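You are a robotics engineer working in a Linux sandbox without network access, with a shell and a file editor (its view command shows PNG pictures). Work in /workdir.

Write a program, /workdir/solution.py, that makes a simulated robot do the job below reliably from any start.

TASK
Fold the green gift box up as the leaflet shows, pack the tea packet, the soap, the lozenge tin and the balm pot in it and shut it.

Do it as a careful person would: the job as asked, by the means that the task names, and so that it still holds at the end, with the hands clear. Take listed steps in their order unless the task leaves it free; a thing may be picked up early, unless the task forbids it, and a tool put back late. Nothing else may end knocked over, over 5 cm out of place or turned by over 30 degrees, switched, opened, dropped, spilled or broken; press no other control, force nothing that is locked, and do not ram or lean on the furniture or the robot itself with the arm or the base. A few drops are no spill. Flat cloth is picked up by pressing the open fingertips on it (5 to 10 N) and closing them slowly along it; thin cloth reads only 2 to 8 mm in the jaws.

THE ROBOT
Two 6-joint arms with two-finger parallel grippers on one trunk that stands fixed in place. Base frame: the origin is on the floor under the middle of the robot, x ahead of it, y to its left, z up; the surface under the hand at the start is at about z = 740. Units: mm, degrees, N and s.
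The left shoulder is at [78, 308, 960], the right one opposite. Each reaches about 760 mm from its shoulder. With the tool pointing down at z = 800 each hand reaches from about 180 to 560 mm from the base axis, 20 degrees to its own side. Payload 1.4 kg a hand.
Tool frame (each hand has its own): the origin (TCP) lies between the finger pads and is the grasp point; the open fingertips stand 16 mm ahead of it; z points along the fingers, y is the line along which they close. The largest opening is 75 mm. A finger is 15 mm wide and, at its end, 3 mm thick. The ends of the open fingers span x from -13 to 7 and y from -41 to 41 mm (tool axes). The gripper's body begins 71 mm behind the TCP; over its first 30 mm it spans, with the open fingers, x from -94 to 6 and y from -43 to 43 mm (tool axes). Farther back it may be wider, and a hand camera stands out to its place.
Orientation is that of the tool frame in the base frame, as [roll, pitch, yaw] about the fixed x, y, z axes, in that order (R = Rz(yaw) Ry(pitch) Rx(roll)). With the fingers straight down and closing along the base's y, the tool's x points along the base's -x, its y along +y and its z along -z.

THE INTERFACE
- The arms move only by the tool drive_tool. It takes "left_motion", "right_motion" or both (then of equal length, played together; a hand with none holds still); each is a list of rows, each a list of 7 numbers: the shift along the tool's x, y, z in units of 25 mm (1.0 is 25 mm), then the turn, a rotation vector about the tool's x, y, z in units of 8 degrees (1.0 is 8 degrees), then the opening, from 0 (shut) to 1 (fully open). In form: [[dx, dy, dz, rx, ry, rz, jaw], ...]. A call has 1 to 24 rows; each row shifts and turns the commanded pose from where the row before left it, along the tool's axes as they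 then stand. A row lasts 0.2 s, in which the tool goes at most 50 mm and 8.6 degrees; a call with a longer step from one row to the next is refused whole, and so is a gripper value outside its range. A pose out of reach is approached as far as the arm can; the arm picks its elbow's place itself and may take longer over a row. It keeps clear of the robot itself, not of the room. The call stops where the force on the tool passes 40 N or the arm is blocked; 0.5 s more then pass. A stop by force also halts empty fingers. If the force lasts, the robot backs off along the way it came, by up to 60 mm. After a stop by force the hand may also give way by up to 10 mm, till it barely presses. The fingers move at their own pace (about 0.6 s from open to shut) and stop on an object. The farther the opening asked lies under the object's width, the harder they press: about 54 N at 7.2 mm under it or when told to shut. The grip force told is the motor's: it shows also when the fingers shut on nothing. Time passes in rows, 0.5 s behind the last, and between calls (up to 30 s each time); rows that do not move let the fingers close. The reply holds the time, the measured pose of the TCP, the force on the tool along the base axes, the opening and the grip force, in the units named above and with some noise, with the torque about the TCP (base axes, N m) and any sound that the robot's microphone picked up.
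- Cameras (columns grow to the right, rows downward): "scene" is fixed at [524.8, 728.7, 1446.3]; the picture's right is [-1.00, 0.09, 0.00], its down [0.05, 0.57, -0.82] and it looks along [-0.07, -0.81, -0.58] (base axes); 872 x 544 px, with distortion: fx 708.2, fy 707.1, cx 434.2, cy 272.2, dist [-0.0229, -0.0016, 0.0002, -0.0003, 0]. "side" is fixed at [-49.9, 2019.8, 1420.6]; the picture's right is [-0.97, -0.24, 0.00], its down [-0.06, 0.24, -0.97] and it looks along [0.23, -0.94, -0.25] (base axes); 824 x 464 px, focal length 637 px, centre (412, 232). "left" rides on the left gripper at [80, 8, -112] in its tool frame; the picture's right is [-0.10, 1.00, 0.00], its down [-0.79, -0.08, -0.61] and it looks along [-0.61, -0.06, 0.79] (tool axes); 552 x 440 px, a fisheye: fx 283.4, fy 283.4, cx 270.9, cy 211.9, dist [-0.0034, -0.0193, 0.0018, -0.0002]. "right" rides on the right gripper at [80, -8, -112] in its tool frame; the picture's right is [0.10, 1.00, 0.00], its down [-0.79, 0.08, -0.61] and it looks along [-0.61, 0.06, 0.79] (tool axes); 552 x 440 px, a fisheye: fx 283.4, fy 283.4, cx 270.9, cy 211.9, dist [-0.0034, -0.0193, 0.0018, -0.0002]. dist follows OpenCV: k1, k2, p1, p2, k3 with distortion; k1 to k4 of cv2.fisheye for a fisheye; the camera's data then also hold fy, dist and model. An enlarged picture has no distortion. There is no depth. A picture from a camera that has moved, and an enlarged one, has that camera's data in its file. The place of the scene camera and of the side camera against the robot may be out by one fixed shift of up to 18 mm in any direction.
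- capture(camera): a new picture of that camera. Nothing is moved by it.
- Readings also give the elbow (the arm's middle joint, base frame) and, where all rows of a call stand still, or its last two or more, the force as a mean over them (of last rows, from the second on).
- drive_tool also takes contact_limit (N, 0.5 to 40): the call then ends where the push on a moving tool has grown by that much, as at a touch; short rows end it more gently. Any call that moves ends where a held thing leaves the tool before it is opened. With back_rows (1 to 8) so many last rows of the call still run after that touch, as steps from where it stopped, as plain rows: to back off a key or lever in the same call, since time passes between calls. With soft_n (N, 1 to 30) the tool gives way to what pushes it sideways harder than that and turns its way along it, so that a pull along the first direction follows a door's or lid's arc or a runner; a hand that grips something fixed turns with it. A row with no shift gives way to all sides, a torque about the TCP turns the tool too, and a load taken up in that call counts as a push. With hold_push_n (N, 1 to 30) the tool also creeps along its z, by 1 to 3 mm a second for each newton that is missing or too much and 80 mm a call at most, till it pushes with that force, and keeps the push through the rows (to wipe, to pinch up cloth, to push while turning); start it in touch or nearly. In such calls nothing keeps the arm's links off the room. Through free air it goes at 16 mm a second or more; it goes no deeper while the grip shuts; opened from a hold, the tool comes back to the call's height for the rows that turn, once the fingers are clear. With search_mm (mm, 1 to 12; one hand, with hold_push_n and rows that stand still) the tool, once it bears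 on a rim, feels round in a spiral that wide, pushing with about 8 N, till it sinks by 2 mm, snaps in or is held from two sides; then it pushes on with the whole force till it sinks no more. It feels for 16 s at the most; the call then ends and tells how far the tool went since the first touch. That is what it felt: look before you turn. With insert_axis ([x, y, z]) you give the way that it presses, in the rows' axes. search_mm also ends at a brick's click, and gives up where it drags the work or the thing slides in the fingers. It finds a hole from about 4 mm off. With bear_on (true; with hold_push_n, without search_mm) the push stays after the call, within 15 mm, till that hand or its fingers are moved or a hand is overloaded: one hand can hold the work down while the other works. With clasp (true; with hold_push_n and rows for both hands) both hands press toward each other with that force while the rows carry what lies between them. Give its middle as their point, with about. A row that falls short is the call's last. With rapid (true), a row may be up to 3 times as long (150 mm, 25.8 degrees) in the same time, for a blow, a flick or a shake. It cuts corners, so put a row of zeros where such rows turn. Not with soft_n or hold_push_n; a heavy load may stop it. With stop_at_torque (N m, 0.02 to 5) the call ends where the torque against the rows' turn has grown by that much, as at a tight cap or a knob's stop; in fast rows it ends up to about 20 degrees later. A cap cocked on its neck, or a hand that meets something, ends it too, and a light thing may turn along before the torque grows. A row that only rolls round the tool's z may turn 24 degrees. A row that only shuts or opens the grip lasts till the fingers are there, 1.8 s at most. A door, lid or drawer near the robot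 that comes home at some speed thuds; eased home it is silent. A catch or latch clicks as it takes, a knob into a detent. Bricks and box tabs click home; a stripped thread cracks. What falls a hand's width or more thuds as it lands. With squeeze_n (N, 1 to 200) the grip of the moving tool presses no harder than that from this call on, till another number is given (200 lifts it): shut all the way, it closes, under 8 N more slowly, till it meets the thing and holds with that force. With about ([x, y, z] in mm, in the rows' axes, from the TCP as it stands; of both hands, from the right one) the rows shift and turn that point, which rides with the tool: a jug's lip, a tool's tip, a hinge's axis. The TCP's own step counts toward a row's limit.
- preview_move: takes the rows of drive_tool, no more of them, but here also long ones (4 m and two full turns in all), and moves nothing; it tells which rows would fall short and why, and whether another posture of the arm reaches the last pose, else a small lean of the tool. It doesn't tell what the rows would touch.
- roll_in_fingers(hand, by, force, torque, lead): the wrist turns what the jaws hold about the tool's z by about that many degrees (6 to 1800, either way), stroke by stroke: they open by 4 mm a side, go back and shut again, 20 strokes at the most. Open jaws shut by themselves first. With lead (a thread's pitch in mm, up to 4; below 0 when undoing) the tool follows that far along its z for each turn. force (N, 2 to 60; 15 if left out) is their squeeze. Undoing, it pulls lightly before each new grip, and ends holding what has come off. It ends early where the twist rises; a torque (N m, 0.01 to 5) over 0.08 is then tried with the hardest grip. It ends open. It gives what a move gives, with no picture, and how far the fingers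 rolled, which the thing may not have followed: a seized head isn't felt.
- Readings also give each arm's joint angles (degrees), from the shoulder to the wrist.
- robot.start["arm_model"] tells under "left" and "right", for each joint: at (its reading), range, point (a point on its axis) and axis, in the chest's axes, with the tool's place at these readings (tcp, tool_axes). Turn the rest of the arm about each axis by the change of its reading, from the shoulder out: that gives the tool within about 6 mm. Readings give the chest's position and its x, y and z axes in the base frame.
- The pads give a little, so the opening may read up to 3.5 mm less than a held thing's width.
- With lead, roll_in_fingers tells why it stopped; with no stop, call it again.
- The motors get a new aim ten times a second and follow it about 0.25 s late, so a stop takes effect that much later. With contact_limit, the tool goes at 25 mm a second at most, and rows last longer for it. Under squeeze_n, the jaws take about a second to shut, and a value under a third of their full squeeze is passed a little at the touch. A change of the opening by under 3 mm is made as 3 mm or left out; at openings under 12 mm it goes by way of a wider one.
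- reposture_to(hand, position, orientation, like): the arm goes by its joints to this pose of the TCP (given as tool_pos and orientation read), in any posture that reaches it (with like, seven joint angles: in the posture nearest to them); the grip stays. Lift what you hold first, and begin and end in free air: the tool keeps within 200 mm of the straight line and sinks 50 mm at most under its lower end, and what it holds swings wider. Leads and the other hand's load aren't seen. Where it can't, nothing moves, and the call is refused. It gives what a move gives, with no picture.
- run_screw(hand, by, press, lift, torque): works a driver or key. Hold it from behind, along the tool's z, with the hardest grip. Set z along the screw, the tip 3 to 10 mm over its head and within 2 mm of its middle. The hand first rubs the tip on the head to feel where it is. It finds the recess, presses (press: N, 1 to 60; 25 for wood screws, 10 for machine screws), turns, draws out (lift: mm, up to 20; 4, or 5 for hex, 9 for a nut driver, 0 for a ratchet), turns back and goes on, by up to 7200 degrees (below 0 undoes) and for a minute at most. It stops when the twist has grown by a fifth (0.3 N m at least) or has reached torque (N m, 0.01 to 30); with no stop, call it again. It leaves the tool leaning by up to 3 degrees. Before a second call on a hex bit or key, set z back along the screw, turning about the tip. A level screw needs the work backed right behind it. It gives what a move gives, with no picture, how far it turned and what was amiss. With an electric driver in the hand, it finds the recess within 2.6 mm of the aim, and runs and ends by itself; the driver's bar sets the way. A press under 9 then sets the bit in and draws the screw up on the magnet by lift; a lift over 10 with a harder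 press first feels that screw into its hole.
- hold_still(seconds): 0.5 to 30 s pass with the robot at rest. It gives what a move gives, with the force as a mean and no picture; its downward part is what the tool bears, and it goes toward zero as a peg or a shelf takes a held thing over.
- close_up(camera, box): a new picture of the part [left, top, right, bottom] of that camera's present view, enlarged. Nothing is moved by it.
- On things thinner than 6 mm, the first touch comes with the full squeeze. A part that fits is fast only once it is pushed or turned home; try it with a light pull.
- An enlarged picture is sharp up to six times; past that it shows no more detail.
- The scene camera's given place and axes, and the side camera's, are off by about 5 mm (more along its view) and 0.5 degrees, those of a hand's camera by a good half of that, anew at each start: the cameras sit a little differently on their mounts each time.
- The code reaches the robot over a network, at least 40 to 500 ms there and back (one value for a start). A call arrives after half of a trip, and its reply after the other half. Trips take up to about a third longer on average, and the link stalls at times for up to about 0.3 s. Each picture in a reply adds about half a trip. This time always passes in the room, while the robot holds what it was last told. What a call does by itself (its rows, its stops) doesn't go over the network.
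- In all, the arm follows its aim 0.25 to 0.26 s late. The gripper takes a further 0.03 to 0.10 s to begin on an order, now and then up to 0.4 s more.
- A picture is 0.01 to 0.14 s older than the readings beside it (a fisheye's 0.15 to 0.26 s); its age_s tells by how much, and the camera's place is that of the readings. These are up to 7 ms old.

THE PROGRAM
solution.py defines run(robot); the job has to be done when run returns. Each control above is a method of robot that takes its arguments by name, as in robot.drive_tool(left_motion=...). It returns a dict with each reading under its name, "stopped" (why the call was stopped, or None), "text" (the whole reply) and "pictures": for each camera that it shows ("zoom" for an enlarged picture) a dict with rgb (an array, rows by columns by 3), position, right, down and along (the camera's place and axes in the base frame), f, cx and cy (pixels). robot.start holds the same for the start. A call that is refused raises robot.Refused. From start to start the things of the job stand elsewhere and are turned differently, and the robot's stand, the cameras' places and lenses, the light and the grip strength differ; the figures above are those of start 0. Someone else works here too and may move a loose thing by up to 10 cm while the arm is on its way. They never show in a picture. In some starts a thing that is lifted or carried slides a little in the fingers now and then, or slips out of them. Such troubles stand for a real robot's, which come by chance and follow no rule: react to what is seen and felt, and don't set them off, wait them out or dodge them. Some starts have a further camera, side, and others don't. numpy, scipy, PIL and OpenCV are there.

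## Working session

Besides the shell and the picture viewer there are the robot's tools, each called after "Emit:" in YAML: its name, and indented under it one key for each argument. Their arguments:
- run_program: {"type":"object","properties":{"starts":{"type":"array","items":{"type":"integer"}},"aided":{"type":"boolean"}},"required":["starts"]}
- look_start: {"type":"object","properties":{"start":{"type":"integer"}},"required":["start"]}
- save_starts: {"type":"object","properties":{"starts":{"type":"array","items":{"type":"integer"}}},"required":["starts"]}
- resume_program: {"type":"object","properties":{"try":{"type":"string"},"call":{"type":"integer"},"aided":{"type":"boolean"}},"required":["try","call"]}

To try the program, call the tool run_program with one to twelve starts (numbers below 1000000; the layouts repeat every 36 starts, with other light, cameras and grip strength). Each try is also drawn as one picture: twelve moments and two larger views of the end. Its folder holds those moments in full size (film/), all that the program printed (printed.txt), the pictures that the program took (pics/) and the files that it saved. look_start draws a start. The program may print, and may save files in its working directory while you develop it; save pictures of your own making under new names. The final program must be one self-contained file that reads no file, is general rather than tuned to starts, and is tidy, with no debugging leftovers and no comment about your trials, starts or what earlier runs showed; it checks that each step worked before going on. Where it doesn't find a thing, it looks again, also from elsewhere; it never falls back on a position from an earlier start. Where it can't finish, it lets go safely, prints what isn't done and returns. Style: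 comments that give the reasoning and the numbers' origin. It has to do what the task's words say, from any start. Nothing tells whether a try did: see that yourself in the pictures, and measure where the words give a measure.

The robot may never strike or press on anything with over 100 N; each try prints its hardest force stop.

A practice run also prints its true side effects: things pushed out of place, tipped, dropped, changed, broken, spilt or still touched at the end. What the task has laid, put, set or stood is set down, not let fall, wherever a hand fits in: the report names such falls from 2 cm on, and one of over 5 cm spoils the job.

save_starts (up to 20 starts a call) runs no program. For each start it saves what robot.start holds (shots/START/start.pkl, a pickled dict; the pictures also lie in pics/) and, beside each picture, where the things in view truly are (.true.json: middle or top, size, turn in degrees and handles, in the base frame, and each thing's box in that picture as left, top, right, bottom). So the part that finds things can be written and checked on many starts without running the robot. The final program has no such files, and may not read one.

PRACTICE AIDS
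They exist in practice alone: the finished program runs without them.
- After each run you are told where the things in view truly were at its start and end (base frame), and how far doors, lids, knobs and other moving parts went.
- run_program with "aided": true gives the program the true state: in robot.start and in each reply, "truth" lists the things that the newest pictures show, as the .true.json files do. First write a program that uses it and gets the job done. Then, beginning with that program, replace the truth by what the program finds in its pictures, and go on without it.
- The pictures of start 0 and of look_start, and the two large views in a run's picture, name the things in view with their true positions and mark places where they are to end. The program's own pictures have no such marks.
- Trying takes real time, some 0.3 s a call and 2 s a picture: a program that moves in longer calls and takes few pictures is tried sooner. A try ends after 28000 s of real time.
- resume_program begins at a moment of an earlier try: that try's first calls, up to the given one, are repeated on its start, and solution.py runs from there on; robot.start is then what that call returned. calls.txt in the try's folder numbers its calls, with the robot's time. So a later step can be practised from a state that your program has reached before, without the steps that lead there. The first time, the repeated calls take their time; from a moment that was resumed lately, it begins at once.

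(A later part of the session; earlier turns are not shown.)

View /tmp/a.png

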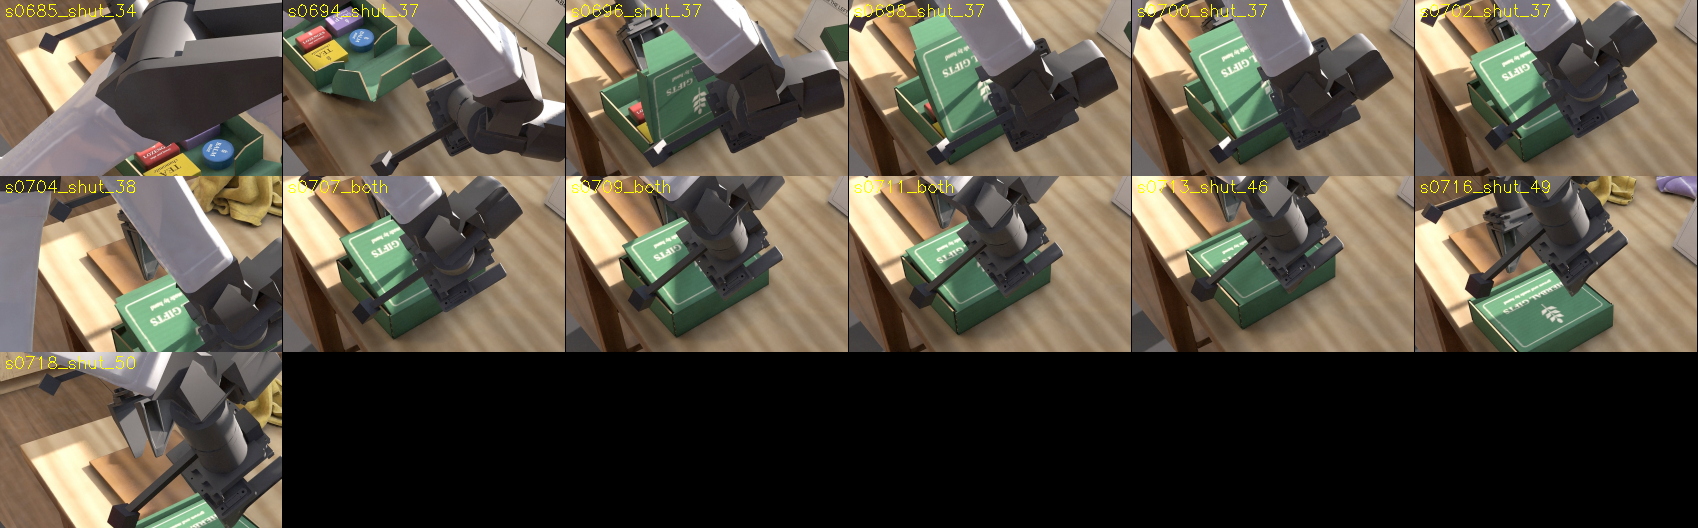

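```bash
cd /workdir && ls && ls src && wc -l src/*.py
```

```text
__pycache__
dev
pics
runs
shots
solution.py
src
start0
a_core.py
b_box.py
c_see.py
d_goods.py
e1.py
e2.py
e3.py
e4.py
e5.py
e6.py
e_bench.py
ed.py
f_fold.py
full.py
g_job.py
h_run.py
l2
lg
mk
mkfinal
mos.py
off.py
t1.py
t10.py
t11.py
t12.py
t2.py
t3.py
t4.py
t5.py
t6.py
t7.py
t8.py
t9.py
y_draw.py
z_dev.py
   373 src/a_core.py
   130 src/b_box.py
   431 src/c_see.py
   114 src/d_goods.py
     9 src/e1.py
    28 src/e2.py
    19 src/e3.py
     3 src/e4.py
    25 src/e5.py
    94 src/e6.py
   271 src/e_bench.py
     6 src/ed.py
   344 src/f_fold.py
     5 src/full.py
   192 src/g_job.py
    13 src/h_run.py
    16 src/mos.py
    23 src/off.py
     8 src/t1.py
    15 src/t10.py
    11 src/t11.py
     6 src/t12.py
    19 src/t2.py
    11 src/t3.py
    18 src/t4.py
    11 src/t5.py
     8 src/t6.py
    27 src/t7.py
    10 src/t8.py
    27 src/t9.py
    32 src/y_draw.py
    96 src/z_dev.py
  2395 total
```

```bash
cd /workdir/src && cat g_job.py h_run.py
```

```text
# --------------------------------------------------------------------------
# Packing, and the whole job
# --------------------------------------------------------------------------

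def grip(good, tilt):
    """The open hand across a thing's width, in the thing's axes, 4 mm above its foot."""
    return Way(hand((-5, 0, 4), Y, down(X, tilt)), good.size[1] + 20)


def place_of(good, yaw=0):
    return shift(*good.place, HALF) @ turn(UP * yaw)


def pick_turn(good, pose, arm, tilt):
    """The best way round to take a thing that lies at a pose, and the slack that leaves."""
    length, width, _ = good.size
    feet = np.array([pose @ turn(UP * yaw) for yaw in range(0, 360, 180 if length > width else 15)])
    way = grip(good, tilt)
    slack = np.minimum(arm.slack(feet @ way.pose), arm.slack(feet @ lifted(way, 65).pose))
    best = (np.minimum(slack, 25) - np.abs(arm.posture(feet @ way.pose)[:, 5]) / 20).argmax()
    return feet[best], slack[best]


class Job(Folder):
    def packing_plans(self, good):
        """The hands, tilts and turns with which a thing can be both taken and put in."""
        # Past 30 degrees the hand's camera would come down on the box's side.
        slacks = {(arm, tilt): pick_turn(good, self.lying[good.name], arm, tilt)[1]
                  for tilt in (15, 22, 8, 30) for arm in (self.right, self.left)}
        least = min(8, max(slacks.values()))
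        return {(arm, tilt, yaw): {arm: [lifted(placed(place_of(good, yaw), grip(good, tilt)), height)
                                         for height in (0, 65)]}
                for (arm, tilt), slack in slacks.items() if slack >= least for yaw in (0, 180)}

    def see_good(self, good, arm, near, reach):
        """A thing's pose from a hand's picture and the scene camera's, or None."""
        around = near + np.array(corners(*[(-reach - 40, reach + 40)] * 2, [0]))
        pictures = self.box.capture(arm), self.box.close_up(around)
        return find_good([self.box.mask_walls(picture, near + 10 * UP) for picture in pictures], good, near, reach)

    def take(self, good, arm, tilt):
        """Grip a thing, looking twice on the way down in case it has been moved; gives its pose."""
        rig, way, width = self.rig, grip(good, tilt), good.size[1]
        # If anything goes wrong from here on, the thing has to be searched for.
        foot, _ = pick_turn(good, self.lying.pop(good.name), arm, tilt)
        self.go(arm, lifted(placed(foot, way._replace(jaw=WIDE)), 70))
        seen = self.see_good(good, arm, foot[:3, 3], 30)
        if seen is None:
            raise Setback(f"the {good.name} is not where it was")
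        foot, slack = pick_turn(good, seen, arm, tilt)
        if slack < -10:
            raise Setback(f"the {good.name} lies out of this hand's reach")
        rig.move(arm, *rig.route(arm, lifted(placed(foot, way._replace(jaw=WIDE)), 30), foot[2, 3] + 55), speed=15)
        rig.settle(arm)
        # The hand's own picture alone, since only that shares the hand's errors.
        picture = self.box.mask_walls(self.box.capture(arm), foot[:3, 3] + 10 * UP)
        foot, share = fit_good([picture], [likeness(picture, good)], good, foot, 24 * (good.size[0] > width))
        if share < 0.25:
            raise Setback(f"the {good.name} is not between the fingers")
        rig.move(arm, placed(foot, lifted(way, 24)), speed=12)
        rig.settle(arm)
        rig.move(arm, placed(foot, way), speed=6)
        if (arm.pose - arm.way.pose)[2, 3] > 9:
            raise Setback(f"a finger has landed on something beside the {good.name}")
        rig.move(arm, placed(foot, way._replace(jaw=0)), squeeze_n=good.squeeze)
        if not width - 6 < arm.width < width + 4:
            raise Setback(f"the fingers missed the {good.name}")
        return foot

    def bring(self, arm, way):
        """Carry a held thing to above a way point of the base frame, well clear of the walls."""
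        height = TABLE + WALL + 30
        self.rig.move(arm, *self.rig.route(arm, lifted(way, height - apply(way.pose, TIP)[2]), height + TIP[2]),
                      speed=30, holding=True)

    def set_down(self, good, arm, way):
        """Lower a held thing until it bears, at a way point of the base frame, and let go."""
        rig = self.rig
        rig.settle(arm, holding=True)
        rig.move(arm, lifted(way, 24), speed=14, holding=True)
        rig.settle(arm, holding=True)
        rig.move(arm, way, way._replace(force=-2 * UP), speed=6, holding=True)
        # The fingers open only 4 mm a side, to stay clear of the walls and the other goods.
        free = Way(arm.pose, good.size[1] + 8)
        rig.move(arm, free, free, free, lifted(free, WALL), speed=15)
        rig.move(arm, lifted(free._replace(jaw=WIDE), 90))

    def pack(self, good):
        """Take a thing from where it lies and set it down at its place in the box."""
        box = self.box
        if good.name not in self.lying:
            self.locate(good)
        waiting = [good] + [other for other in GOODS if other is not good and other.name in self.lying]
        arm, tilt, yaw = self.arrange(*map(self.packing_plans, waiting))
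        self.park(self.other(arm))
        held = grip(good, tilt)._replace(jaw=0)
        taken, inside = placed(self.take(good, arm, tilt), held), placed(place_of(good, yaw), held)
        try:
            self.bring(arm, placed(box.pose, inside))
            if not self.glance(arm):
                raise Setback("the box is not where it was")
            self.bring(arm, placed(box.pose, inside))
            self.set_down(good, arm, placed(box.pose, inside))
        except Setback:
            if arm.jaw == 0 and arm.width > good.size[1] - 6:   # still held: never let it fall
                self.bring(arm, taken)
                self.set_down(good, arm, taken)
            raise
        box.expect_place(doubt=3)
        self.look(arm)
        seen = self.see_good(good, arm, self.at(*good.place, HALF), 30)
        if seen is not None:
            if fits_place(good, inv(box.pose) @ seen):
                self.packed.add(good.name)
            else:
                self.lying[good.name] = seen

    def raise_flap(self, fold, least, tilt):
        """Bring a side or a wing to stand by itself at `least` degrees."""
        def action():
            if self.box.angle(fold) < 50:
                self.pinch(fold, 135)
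            else:
                self.flatten(fold, tilt)

        self.achieve(lambda: self.box.angle(fold) >= least, action, 12)

    def lift_flap(self, fold, least):
        """Bring a flap to `least` degrees and not far beyond."""
        self.achieve(lambda: self.flap(fold)[1] >= least,
                     lambda: self.pinch(fold, 2 * max(least + 3, self.flap(fold)[1] + 10)), 12)

    def fold_sides(self):
        # The flat ears keep a side from being laid over any farther than gives 85 degrees.
        for fold in ("right side", "left side"):
            self.raise_flap(fold, 79, 24)

    def fold_ears(self, ends=("front", "back")):
        # A front ear has to end in the slit of the double wall; a back ear that
        # stands out would jam the back wall.
        for end in ends:
            least, hold, release = (76, 2, 92) if end == "front" else (84, 12, 106)
            for fold in (f"right {end} ear", f"left {end} ear"):
                self.achieve(lambda: self.box.angle(fold) >= least, lambda: self.fold_ear(fold, hold, release), 5)

    def fold_front(self):
        box = self.box
        if box.locked:
            return
        if box.angle("front") < 10:
            self.lift_flap("inner", 50)
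            self.achieve(lambda: box.angle("top") >= 40 and self.flap("inner")[1] >= 88, self.crease_top, 4)
        self.lift_flap("front", 38)
        self.achieve(lambda: box.angle("front") > 80 and self.rig.clicks >= 2, self.roll_front, 6)
        for fold, angle in TRAY.items():
            box.expect(fold, angle, 0.3)
        box.locked.update(TRAY)

    def fold_lid_flaps(self):
        # The wings have to lean in to miss the sides. The tuck is left springy:
        # pressing on the front wall from inside, it is what keeps the lid shut.
        for fold in ("right wing", "left wing"):
            self.raise_flap(fold, 90, 4)
        self.lift_flap("tuck", 50)
        self.fold_ears(["back"])
        self.achieve(lambda: self.box.angle("back") >= 24, self.crease_back, 3)

    def pack_goods(self):
        for good in GOODS:
            self.achieve(lambda: good.name in self.packed, lambda: self.pack(good), 6)

    def shut(self):
        self.achieve(lambda: self.box.angle("back") > 84 and self.box.angle("back") + self.box.angle("lid") > 176,
                     self.shut_lid, 4)
        self.park(self.left)

    def steps(self):
        return [("find the blank and the goods", self.survey),
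                ("fold the sides up", self.fold_sides),
                ("fold the ears in", self.fold_ears),
                ("fold the front wall and lock its tabs", self.fold_front),
                ("fold the lid's flaps", self.fold_lid_flaps),
                ("pack the goods", self.pack_goods),
                ("shut the box", self.shut)]


def fits_place(good, pose):
    """Whether a thing (box's axes) leaves room for the others and for the lid's flaps."""
    outline = apply(pose, good_outline(good)[0])[:, :2]
    return pose[2, 3] < 12 and (np.abs(outline - good.place) < np.divide(good.size[:2], 2) + (9, 7)).all()



def run(robot):
    job = Job(robot)
    steps = job.steps()
    for index, (_, step) in enumerate(steps):
        try:
            step()
        except (Trouble, robot.Refused) as trouble:
            with suppress(Trouble, robot.Refused):
                job.withdraw()
            print(f"Stopped because {trouble}. Not done: {'; '.join(what for what, _ in steps[index:])}.")
            return
    print("The box is folded, packed and shut.")
```

```bash
cd /workdir/src && cat a_core.py b_box.py
```

```text
"""Fold the gift box, pack the four goods and shut it."""
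import re
from collections import namedtuple
from contextlib import suppress
from itertools import chain

import cv2
import numpy as np
from scipy.optimize import least_squares
from scipy.spatial.transform import Rotation

TABLE = 740.0   # height of the table top, from the task
HALF = 0.8      # half the card's thickness: the jaws read 1.6 mm on it
UP = np.array([0.0, 0.0, 1.0])


class Trouble(Exception):
    """A step could not be done; the text says why."""


class Setback(Trouble):
    """A move went wrong in a way that another try may mend."""


# --------------------------------------------------------------------------
# Poses (4 x 4 matrices; mm and degrees)
# --------------------------------------------------------------------------

def unit(v):
    v = np.asarray(v, float)
    return v / (np.linalg.norm(v, axis=-1, keepdims=True) + 1e-12)


def sin(degrees):
    return np.sin(np.radians(degrees))


def cos(degrees):
    return np.cos(np.radians(degrees))


def acos(value):
    return np.degrees(np.arccos(np.clip(value, -1, 1)))


def asin(value):
    return 90 - acos(value)


def heading(x, y):
    return np.degrees(np.arctan2(y, x))


def wrap(degrees, period=360.0):
    return (degrees + period / 2) % period - period / 2


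def shift(x, y, z):
    pose = np.eye(4)
    pose[:3, 3] = x, y, z
    return pose


def turn(vector, about=(0, 0, 0)):
    """The turn by a rotation vector about a point."""
    pose = np.eye(4)
    pose[:3, :3] = cv2.Rodrigues(np.radians(np.asarray(vector, float)))[0]
    pose[:3, 3] = about - pose[:3, :3] @ about
    return pose


def lying(x, y, yaw):
    """The pose of card on the table, or a stack of them."""
    pose = np.tile(shift(0, 0, TABLE + HALF), np.shape(yaw) + (1, 1))
    pose[..., 0, :] = np.stack([cos(yaw), -sin(yaw), 0 * yaw, x], -1)
    pose[..., 1, :] = np.stack([sin(yaw), cos(yaw), 0 * yaw, y], -1)
    return pose


def turn_of(pose):
    return Rotation.from_matrix(pose[:3, :3]).as_rotvec(degrees=True)


def frame(x, y, z, origin=(0, 0, 0)):
    """The pose with these axes, made square since given axes are rounded."""
    u, _, v = np.linalg.svd(np.column_stack([x, y, z]))
    pose = shift(*origin)
    pose[:3, :3] = u @ v
    return pose


def inv(pose):
    return np.linalg.inv(pose)


def apply(pose, points):
    return np.asarray(points, float) @ pose[:3, :3].T + pose[:3, 3]


def between(a, b, part):
    pose = a @ turn(turn_of(inv(a) @ b) * part)
    pose[:3, 3] += (b - a)[:3, 3] * part
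    return pose


def gap(a, b):
    """Distance and angle between two poses."""
    return np.linalg.norm((b - a)[:3, 3]), np.linalg.norm(turn_of(inv(a) @ b))


def nudge(values, about=(0, 0, 0)):
    """A small shift (first three values) and turn (last three)."""
    return shift(*values[:3]) @ turn(values[3:], about)


def twists(points, directions):
    """Per degree about each axis: how the origin shifts, and the turn in radians."""
    spin = np.radians(np.atleast_2d(directions))
    return np.hstack([np.cross(points, spin), spin])


def nudge_twists(about):
    return np.vstack([np.eye(3, 6), twists(about, np.eye(3))])


# --------------------------------------------------------------------------
# The arms
# --------------------------------------------------------------------------

TIP = np.array([3.0, 0.0, 16.0])   # foremost point of the rounded fingertips
WIDE = 75.0                        # largest opening
WORK = np.array([400.0, -200.0, TABLE])   # any point amid the work: pivot of corrections

# A point of a path: the tool's true pose, the opening (None: as before), and
# the force that the point `at` of the tool is to exert there.
Way = namedtuple("Way", "pose jaw force at", defaults=(None, (0, 0, 0), TIP))


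def placed(pose, way):
    """A way point that is given in the axes of `pose`, in the axes outside it."""
    return way._replace(pose=pose @ way.pose, force=pose[:3, :3] @ way.force)


def lifted(way, height):
    """The way point in free air that far above a given one."""
    return Way(shift(0, 0, height) @ way.pose, way.jaw, at=way.at)


class Arm:
    """One arm: its kinematics, its errors, and what it was last told."""

    JOINTS = [0, 1, 3, 4, 5, 6]   # the third of the seven readings is always zero
    # Nm per radian, from the joints' lag against the force read while pressing:
    # 80 and 10 in the motors, less a tenth for the links' own give.
    STIFFNESS = np.array([73.0, 73, 72, 9.5, 8.8, 8.8])
    # Degrees by which friction leaves each joint short of its command.
    FRICTION = np.array([0.2, 0.35, 0.3, 0.3, 0.2, 0.25])
    # Facing ahead with the upper arm upright and the hand straight down.
    SQUARE = np.array([0.0, 0, 90, 90, 90, 0])

    def __init__(self, name, start):
        self.name = name
        model = start["arm_model"][name]
        chest = np.round(start["chest position"])
        self.home = np.array(model["at"])[self.JOINTS]
        self.limits = np.array(model["range"], float)[self.JOINTS].T
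        self.limits[0, 2] = 24   # the elbow is straight at 14; keep some bend in hand
        self.points = np.array(model["point"])[self.JOINTS] + chest
        self.axes = unit(np.array(model["axis"])[self.JOINTS])
        self.tool = frame(*model["tool_axes"], np.array(model["tcp"]) + chest)
        tool, (_, shoulder, elbow, wrist, cross, _), axes = self.chain(self.SQUARE)
        self.mirror = np.sign(axes[0, 2])   # the left arm's joints count the other way round
        self.shoulder = shoulder - self.points[0]
        self.links = np.linalg.norm(elbow - shoulder), np.linalg.norm(wrist - elbow), wrist[2] - cross[2]
        self.crook = heading(*(wrist - elbow)[::2])
        self.cross = apply(inv(tool), wrist - UP * self.links[2])   # where the last two axes meet
        self.offsets = np.zeros(6)   # true joint angles less their readings
        self.footing = np.eye(4)     # what is left of the error beside those
        self.note(start)
        self.restart()
        self.jaw = min(WIDE, self.width)

    def chain(self, joints):
        """The tool's pose, and a point and the direction of each joint's axis."""
        pose, points, axes = np.eye(4), [], []
        for point, axis, angle in zip(self.points, self.axes, joints - self.home):
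            points.append(apply(pose, point))
            axes.append(pose[:3, :3] @ axis)
            pose = pose @ turn(axis * angle, point)
        return pose @ self.tool, np.array(points), np.array(axes)

    def solve(self, pose):
        """Joint angles for a pose, or for a stack of them, whatever their limits.

        Beyond the arm's length the elbow's angle falls on by a degree per millimetre.
        """
        upper, fore, drop = self.links
        x, y, z = (pose[..., :3, :3] @ self.cross + pose[..., :3, 3] - self.points[0]).T
        facing = heading(x, y)
        ahead = Rotation.from_rotvec(np.multiply.outer(-facing, UP), degrees=True)
        pitch, lean, roll = (ahead * Rotation.from_matrix(pose[..., :3, :3] * [-1, 1, -1])
                             ).as_euler("YXZ", degrees=True).T
        out = np.hypot(x, y) + drop * sin(pitch) - self.shoulder[0]
        up = z + drop * cos(pitch) - self.shoulder[2]
        span = np.hypot(out, up)
        bend = acos((span ** 2 - upper ** 2 - fore ** 2) / (2 * upper * fore))
        elbow = bend + self.crook - np.maximum(0, span - upper - fore)
        bend = np.maximum(bend, self.limits[0, 2] - self.crook)
        lift = heading(up, out) - heading(upper + fore * cos(bend), fore * sin(bend))
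        return np.stack([self.mirror * facing, lift, elbow, pitch - lift - bend - self.crook + 180,
                         90 - self.mirror * lean, -self.mirror * roll], -1)

    def note(self, reply):
        """Take in the readings of a reply."""
        self.reading = shift(*reply[self.name + "_tool_pos"])
        self.reading[:3, :3] = Rotation.from_euler(
            "xyz", reply[self.name + "_orientation"], degrees=True).as_matrix()
        self.joints = self.solve(self.reading)
        self.width = reply[self.name + "_gripper_width"]
        self.grip = reply[self.name + "_finger_force"]
        self.force = np.array(reply[self.name + "_wrist_force"])

    def restart(self):
        """At the start and after a stop the commanded pose is the measured one."""
        self.command = self.reading
        self.drag = np.zeros(6)   # the friction that the command makes up for
        self.way = Way(self.pose)

    def level_with(self, part):
        """At rest in free air: put that part of the tool's lag down to the command.

        Rows are relative and the command itself is never told, so this both
        keeps the reckoning of it true and makes the next move take out the lag.
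        """
        self.command = between(self.command, self.chain(self.joints + self.drag)[0], part)

    @property
    def pose(self):
        return self.footing @ self.chain(self.joints + self.offsets)[0]

    def posture(self, pose):
        """The joints' readings at which the tool truly has a pose."""
        return self.solve(inv(self.footing) @ pose) - self.offsets

    def levers(self, way):
        """Each joint's torque (N m) per newton along each axis."""
        pose, points, axes = self.chain(self.solve(way.pose))
        return np.cross(axes, apply(pose, way.at) - points) / 1000

    def strain(self, way):
        """The joints are springs: degrees to command beyond their place for a force."""
        return np.degrees(self.levers(way) @ way.force / self.STIFFNESS)

    def slack(self, poses, strain=0.0):
        """About how many millimetres the tool could stray from each pose within the joints' limits."""
        joints = self.posture(poses)
        margins = np.minimum(joints + np.minimum(strain, 0) - self.limits[0],
                             self.limits[1] - joints - np.maximum(strain, 0))
        margins[..., 2] -= 12   # a nearly straight elbow's friction is read as a large force
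        # What the gripper's body and its camera keep from the beam that bears the
        # shoulders: fitted to the answers of preview_move.
        trunk = [np.linalg.norm(np.maximum(0, np.abs(poses[..., :2, :] @ part) - (60, 373)), axis=-1) - least
                 for part, least in (((-40, 0, -70, 1), 183), ((60, 0, -70, 1), 125))]
        return np.min([(margins * [3, 3, 1, 3, 3, 3]).min(-1), *trunk], 0)

    def reaches(self, *ways):
        return all(self.slack(way.pose, self.strain(way)) > 3 for way in ways)

    def outward(self, point):
        """The level direction from this arm's shoulder to a point."""
        return unit((point - self.points[0]) * [1, 1, 0])

    def aim(self, way):
        """Go on to a way point; gives the pose to command for it."""
        joints = self.posture(way.pose)
        self.drag = np.clip(self.drag + joints - self.posture(self.way.pose), -self.FRICTION, self.FRICTION)
        self.way, self.jaw = way, way.jaw
        return self.chain(np.clip(joints + self.strain(way) + self.drag, *self.limits))[0]

    def steps(self, ways, speed, spin):
        """Way points one row apart, at most `speed` mm and `spin` degrees."""
        last, steps = self.way._replace(jaw=self.jaw), []
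        for way in ways:
            way = way._replace(jaw=last.jaw if way.jaw is None else way.jaw)
            far, angle = gap(last.pose, way.pose)
            # The joints take up a load at different paces: over 6 N a row the tip skids.
            push = np.linalg.norm(np.subtract(way.force, last.force))
            count = max(1, int(np.ceil(max(far / speed, angle / spin, push / 6) - 1e-6)))
            for part in np.arange(1, count + 1) / count:
                steps.append(Way(between(last.pose, way.pose, part), *(
                    np.multiply(a, 1 - part) + np.multiply(b, part) for a, b in zip(last[1:], way[1:]))))
            last = way
        return steps


class Rig:
    """Moves the arms along paths given as true poses."""

    def __init__(self, robot):
        self.robot = robot
        self.left, self.right = (Arm(name, robot.start) for name in ("left", "right"))
        self.arms = (self.left, self.right)
        self.clicks = 0   # as heard by the microphone

    def note(self, reply):
        for arm in self.arms:
            arm.note(reply)
        self.clicks += reply["text"].count("click")

    def wait(self, seconds):
        self.note(self.robot.hold_still(seconds=seconds))

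    def move(self, arm, *ways, **options):
        self.move_both({arm: ways}, **options)

    def move_both(self, paths, speed=40.0, spin=8.0, holding=False, **options):
        """Play the arms' paths together; a stop is a setback."""
        steps = {arm: arm.steps(ways, speed, spin) for arm, ways in paths.items()}
        rows, step_of_row = {arm: [] for arm in paths}, []
        for index in range(max(map(len, steps.values()))):
            aims = {arm: arm.aim(ways[min(index, len(ways) - 1)]) for arm, ways in steps.items()}
            # The interface refuses rows of over 50 mm or 8.6 degrees.
            parts = 1 + int(max(np.divide(gap(arm.command, aims[arm]), (49, 8.5)).max()
                                for arm in paths))
            step_of_row += [index] * parts
            for arm in paths:
                for left in range(parts, 0, -1):
                    pose = between(arm.command, aims[arm], 1 / left)
                    step, arm.command = inv(arm.command) @ pose, pose
                    row = np.r_[step[:3, 3] / 25, turn_of(step) / 8, np.clip(arm.jaw / WIDE, 0, 1)]
                    rows[arm].append(row.tolist())
        for first in range(0, len(step_of_row), 24):
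            motions = {arm.name + "_motion": rows[arm][first:first + 24] for arm in paths}
            reply = self.robot.drive_tool(**motions, **options)
            self.note(reply)
            if reply["stopped"] or "out of reach" in reply["text"]:
                idle = {arm: [arm.way] for arm in self.arms if np.any(arm.way.force)}
                for arm in self.arms:
                    arm.restart()
                slip = re.search(r"row (\d+).*left the tool", reply["text"])
                if holding or not slip:
                    raise Setback(reply["stopped"] or "a hand fell short of its way")
                # Card that gives way between the fingers is told as lost, too.
                done = step_of_row[:first + int(slip[1])][-1] + 1
                rest = {arm: ways[done:] or ways[-1:] for arm, ways in steps.items()}
                return self.move_both({**idle, **rest}, speed, spin, **options)

    def settle(self, arm, **options):
        """In free air: take out what the tool still lies off its way point."""
        for _ in range(3):
            if gap(arm.pose, arm.way.pose)[0] < 1.5:
                return
            arm.level_with(0.75)   # the rest may be friction, which changes sign
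            self.move(arm, arm.way, **options)

    def route(self, arm, goal, height):
        """From rest in free air: way points up to `height`, across and down to the goal."""
        arm.level_with(1.0)
        ends = [shift(0, 0, max(0.0, height - pose[2, 3])) @ pose for pose in (arm.way.pose, goal.pose)]
        here, there = map(arm.solve, ends)
        ways = [Way(ends[0])] if ends[0][2, 3] > arm.way.pose[2, 3] + 1 else []
        # Turning as the joints would keeps the wrist's roll within its range.
        count = 1 + int(np.abs(there - here).max() / 40)
        for part in np.arange(1, count + 1) / count:
            pose = arm.chain(here + (there - here) * part)[0]
            if ends[0][2, :3] @ ends[1][2, :3] > cos(3):   # equally tilted ends: a load stays level
                up = pose[:3, :3] @ ends[1][2, :3]
                pose = turn(unit(np.cross(up, UP)) * acos(up[2])) @ pose
            pose[:3, 3] = between(*ends, part)[:3, 3]
            ways.append(Way(pose, goal.jaw))
        return ways + [goal]


# --------------------------------------------------------------------------
# The blank
# --------------------------------------------------------------------------
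# Its own axes: origin amid the base, y toward the lid, z up. The outlines were
# measured in close-ups of the flat blank. A fold's angle is 0 when flat and 90
# in the finished box.

Panel = namedtuple("Panel", "parent hinge out outline")


def make_panels():
    """Each panel's parent, the middle of its fold, the way it points, its outline."""
    def both(half):
        return half + [(-x, y) for x, y in half[::-1]]

    panels = {
        "base": (None, (0, 0), (1, 0), both([(86.3, -75.6), (86.3, 75.6)])),
        "front": ("base", (0, -75.6), (0, -1), both([(87.2, -124), (87.2, -75.6)])),
        "top": ("front", (0, -124), (0, -1), both([(84.3, -130), (84.3, -124)])),
        "inner": ("top", (0, -130), (0, -1), both(
            [(28.7, -176.7), (31, -179.4), (63, -179.4), (65.3, -176.7), (80.5, -176.7),
             (84.3, -130)])),
        "back": ("base", (0, 75.6), (0, 1), both([(87.2, 75.6), (87.2, 124.3)])),
        "lid": ("back", (0, 124.3), (0, 1), both([(82.4, 124.3), (82.4, 267.3)])),
        "tuck": ("lid", (0, 267.3), (0, 1), both([(77.4, 267.3), (66.5, 308.6)])),
    }
    for side, s in (("right ", 1), ("left ", -1)):
        for name, parent, (x, y), out, outline in (
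            ("side", "base", (86.3, 0), (s, 0),
             [(86.3, -72.7), (134.6, -72.7), (134.6, 72.7), (86.3, 72.7)]),
            ("front ear", side + "side", (110, -72.7), (0, -1),
             [(88.4, -132.8), (123, -132.8), (132.5, -113.7), (132.5, -72.7), (88.4, -72.7)]),
            ("back ear", side + "side", (110, 72.7), (0, 1),
             [(88.4, 72.7), (132.5, 72.7), (132.5, 108.5), (123, 127.8), (88.4, 127.8)]),
            ("wing", "lid", (82.4, 210), (s, 0),
             [(82.4, 130), (88, 132), (95, 137), (104, 146), (115, 160), (124.4, 175),
              (124.4, 245.3), (82.4, 260.6)]),
        ):
            panels[side + name] = (parent, (s * x, y), out, [(s * u, v) for u, v in outline][::s])
    return {name: Panel(parent, np.r_[hinge, 0.0], np.r_[out, 0.0], np.array(outline, float))
            for name, (parent, hinge, out, outline) in panels.items()}


PANELS = make_panels()
NAMES = list(PANELS)
FOLDS = NAMES[1:]
# The two slots in the base, clockwise since they are holes.
SLOTS = [np.array([(a, -72.2), (a, -67.8), (b, -67.8), (b, -72.2)])
         for a, b in ((30, 63), (-63, -30))]


def lineage(name):
    """The folds between the base and a panel."""
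    return [] if name == "base" else lineage(PANELS[name].parent) + [name]


MOVED_BY = np.array([[fold in lineage(name) for fold in FOLDS] for name in NAMES])


def within(outline, points):
    """Which points lie inside a polygon."""
    a, b = outline, np.roll(outline, -1, 0)
    x, y = points[:, 0, None], points[:, 1, None]
    across = (a[:, 1] > y) != (b[:, 1] > y)
    reach = a[:, 0] + (b[:, 0] - a[:, 0]) * (y - a[:, 1]) / (b[:, 1] - a[:, 1] + 1e-12)
    return (across & (x < reach)).sum(1) % 2 == 1


def edge_points(spacing=4.0):
    """Points round the flat panels: their outward normals, panels, and whether the card ends there."""
    points, normals, owners = [], [], []
    for owner, outline in [*enumerate(p.outline for p in PANELS.values()), *((0, s) for s in SLOTS)]:
        for a, b in zip(outline, np.roll(outline, -1, 0)):
            count = int((np.linalg.norm(b - a) - 2) / spacing)
            along = unit(b - a)
            for k in range(count):
                points.append([*((a + b) / 2 + along * spacing * (k - (count - 1) / 2)), 0])
                normals.append([along[1], -along[0], 0])
                owners.append(owner)
    points, normals, owners = map(np.array, (points, normals, owners))
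    beside = points + 0.3 * normals
    joined = (np.any([within(panel.outline, beside) for panel in PANELS.values()], 0)
              & ~np.any([within(slot, beside) for slot in SLOTS], 0))
    return points, normals, owners, ~joined


EDGE_POINTS, EDGE_NORMALS, EDGE_OWNERS, EDGE_IS_CUT = edge_points()


def panel_poses(pose, angles):
    """For each panel, the pose that takes its flat outline to where it is."""
    poses = {"base": pose}
    for name, angle in zip(FOLDS, angles):
        panel = PANELS[name]
        poses[name] = poses[panel.parent] @ turn(np.cross(panel.out, UP) * angle, panel.hinge)
    return np.array(list(poses.values()))


def showing_edges(poses, eye, focal, chosen):
    """Of the chosen edge points, those at which green ends as seen from `eye`.

    That is where no panel hides the point, and either no panel lies behind it
    or the card's brown core shows at least a pixel wide. Gives the points, the
    directions along their edges, and their indices.
    """
    index = np.flatnonzero(chosen)
    own = poses[EDGE_OWNERS[index]]
    points = np.einsum("nij,nj->ni", own[:, :3, :3], EDGE_POINTS[index]) + own[:, :3, 3]
    normals = np.einsum("nij,nj->ni", own[:, :3, :3], EDGE_NORMALS[index])
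    sight = unit(eye - points)
    slant = (own[:, :3, 2] * sight).sum(1)
    faces = own[:, :3, 2] * np.sign(slant)[:, None]
    points = points + HALF * faces
    per_mm = focal / np.linalg.norm(eye - points, axis=1)
    core = EDGE_IS_CUT[index] & (2 * HALF * (normals * sight).sum(1) * per_mm > 1)
    along = np.cross(faces, normals)
    beside = points + unit(np.cross(along, sight)) * (2 / per_mm)[:, None]
    hidden = np.abs(slant) < 0.1   # a face seen edge-on shows no green
    backed = np.zeros(len(index), bool)
    for k, (pose, panel) in enumerate(zip(poses, PANELS.values())):
        start, ends = (eye - pose[:3, 3]) @ pose[:3, :3], (beside - pose[:3, 3]) @ pose[:3, :3]
        part = start[2] / (start[2] - ends[:, 2] + 1e-9)
        hit = within(panel.outline, start + (ends - start) * part[:, None])
        hit &= (part > 0) & (EDGE_OWNERS[index] != k)
        hidden |= hit & (part < 1.01)
        backed |= hit
    shows = ~hidden & (core | ~backed)
    return points[shows], along[shows], index[shows]
```

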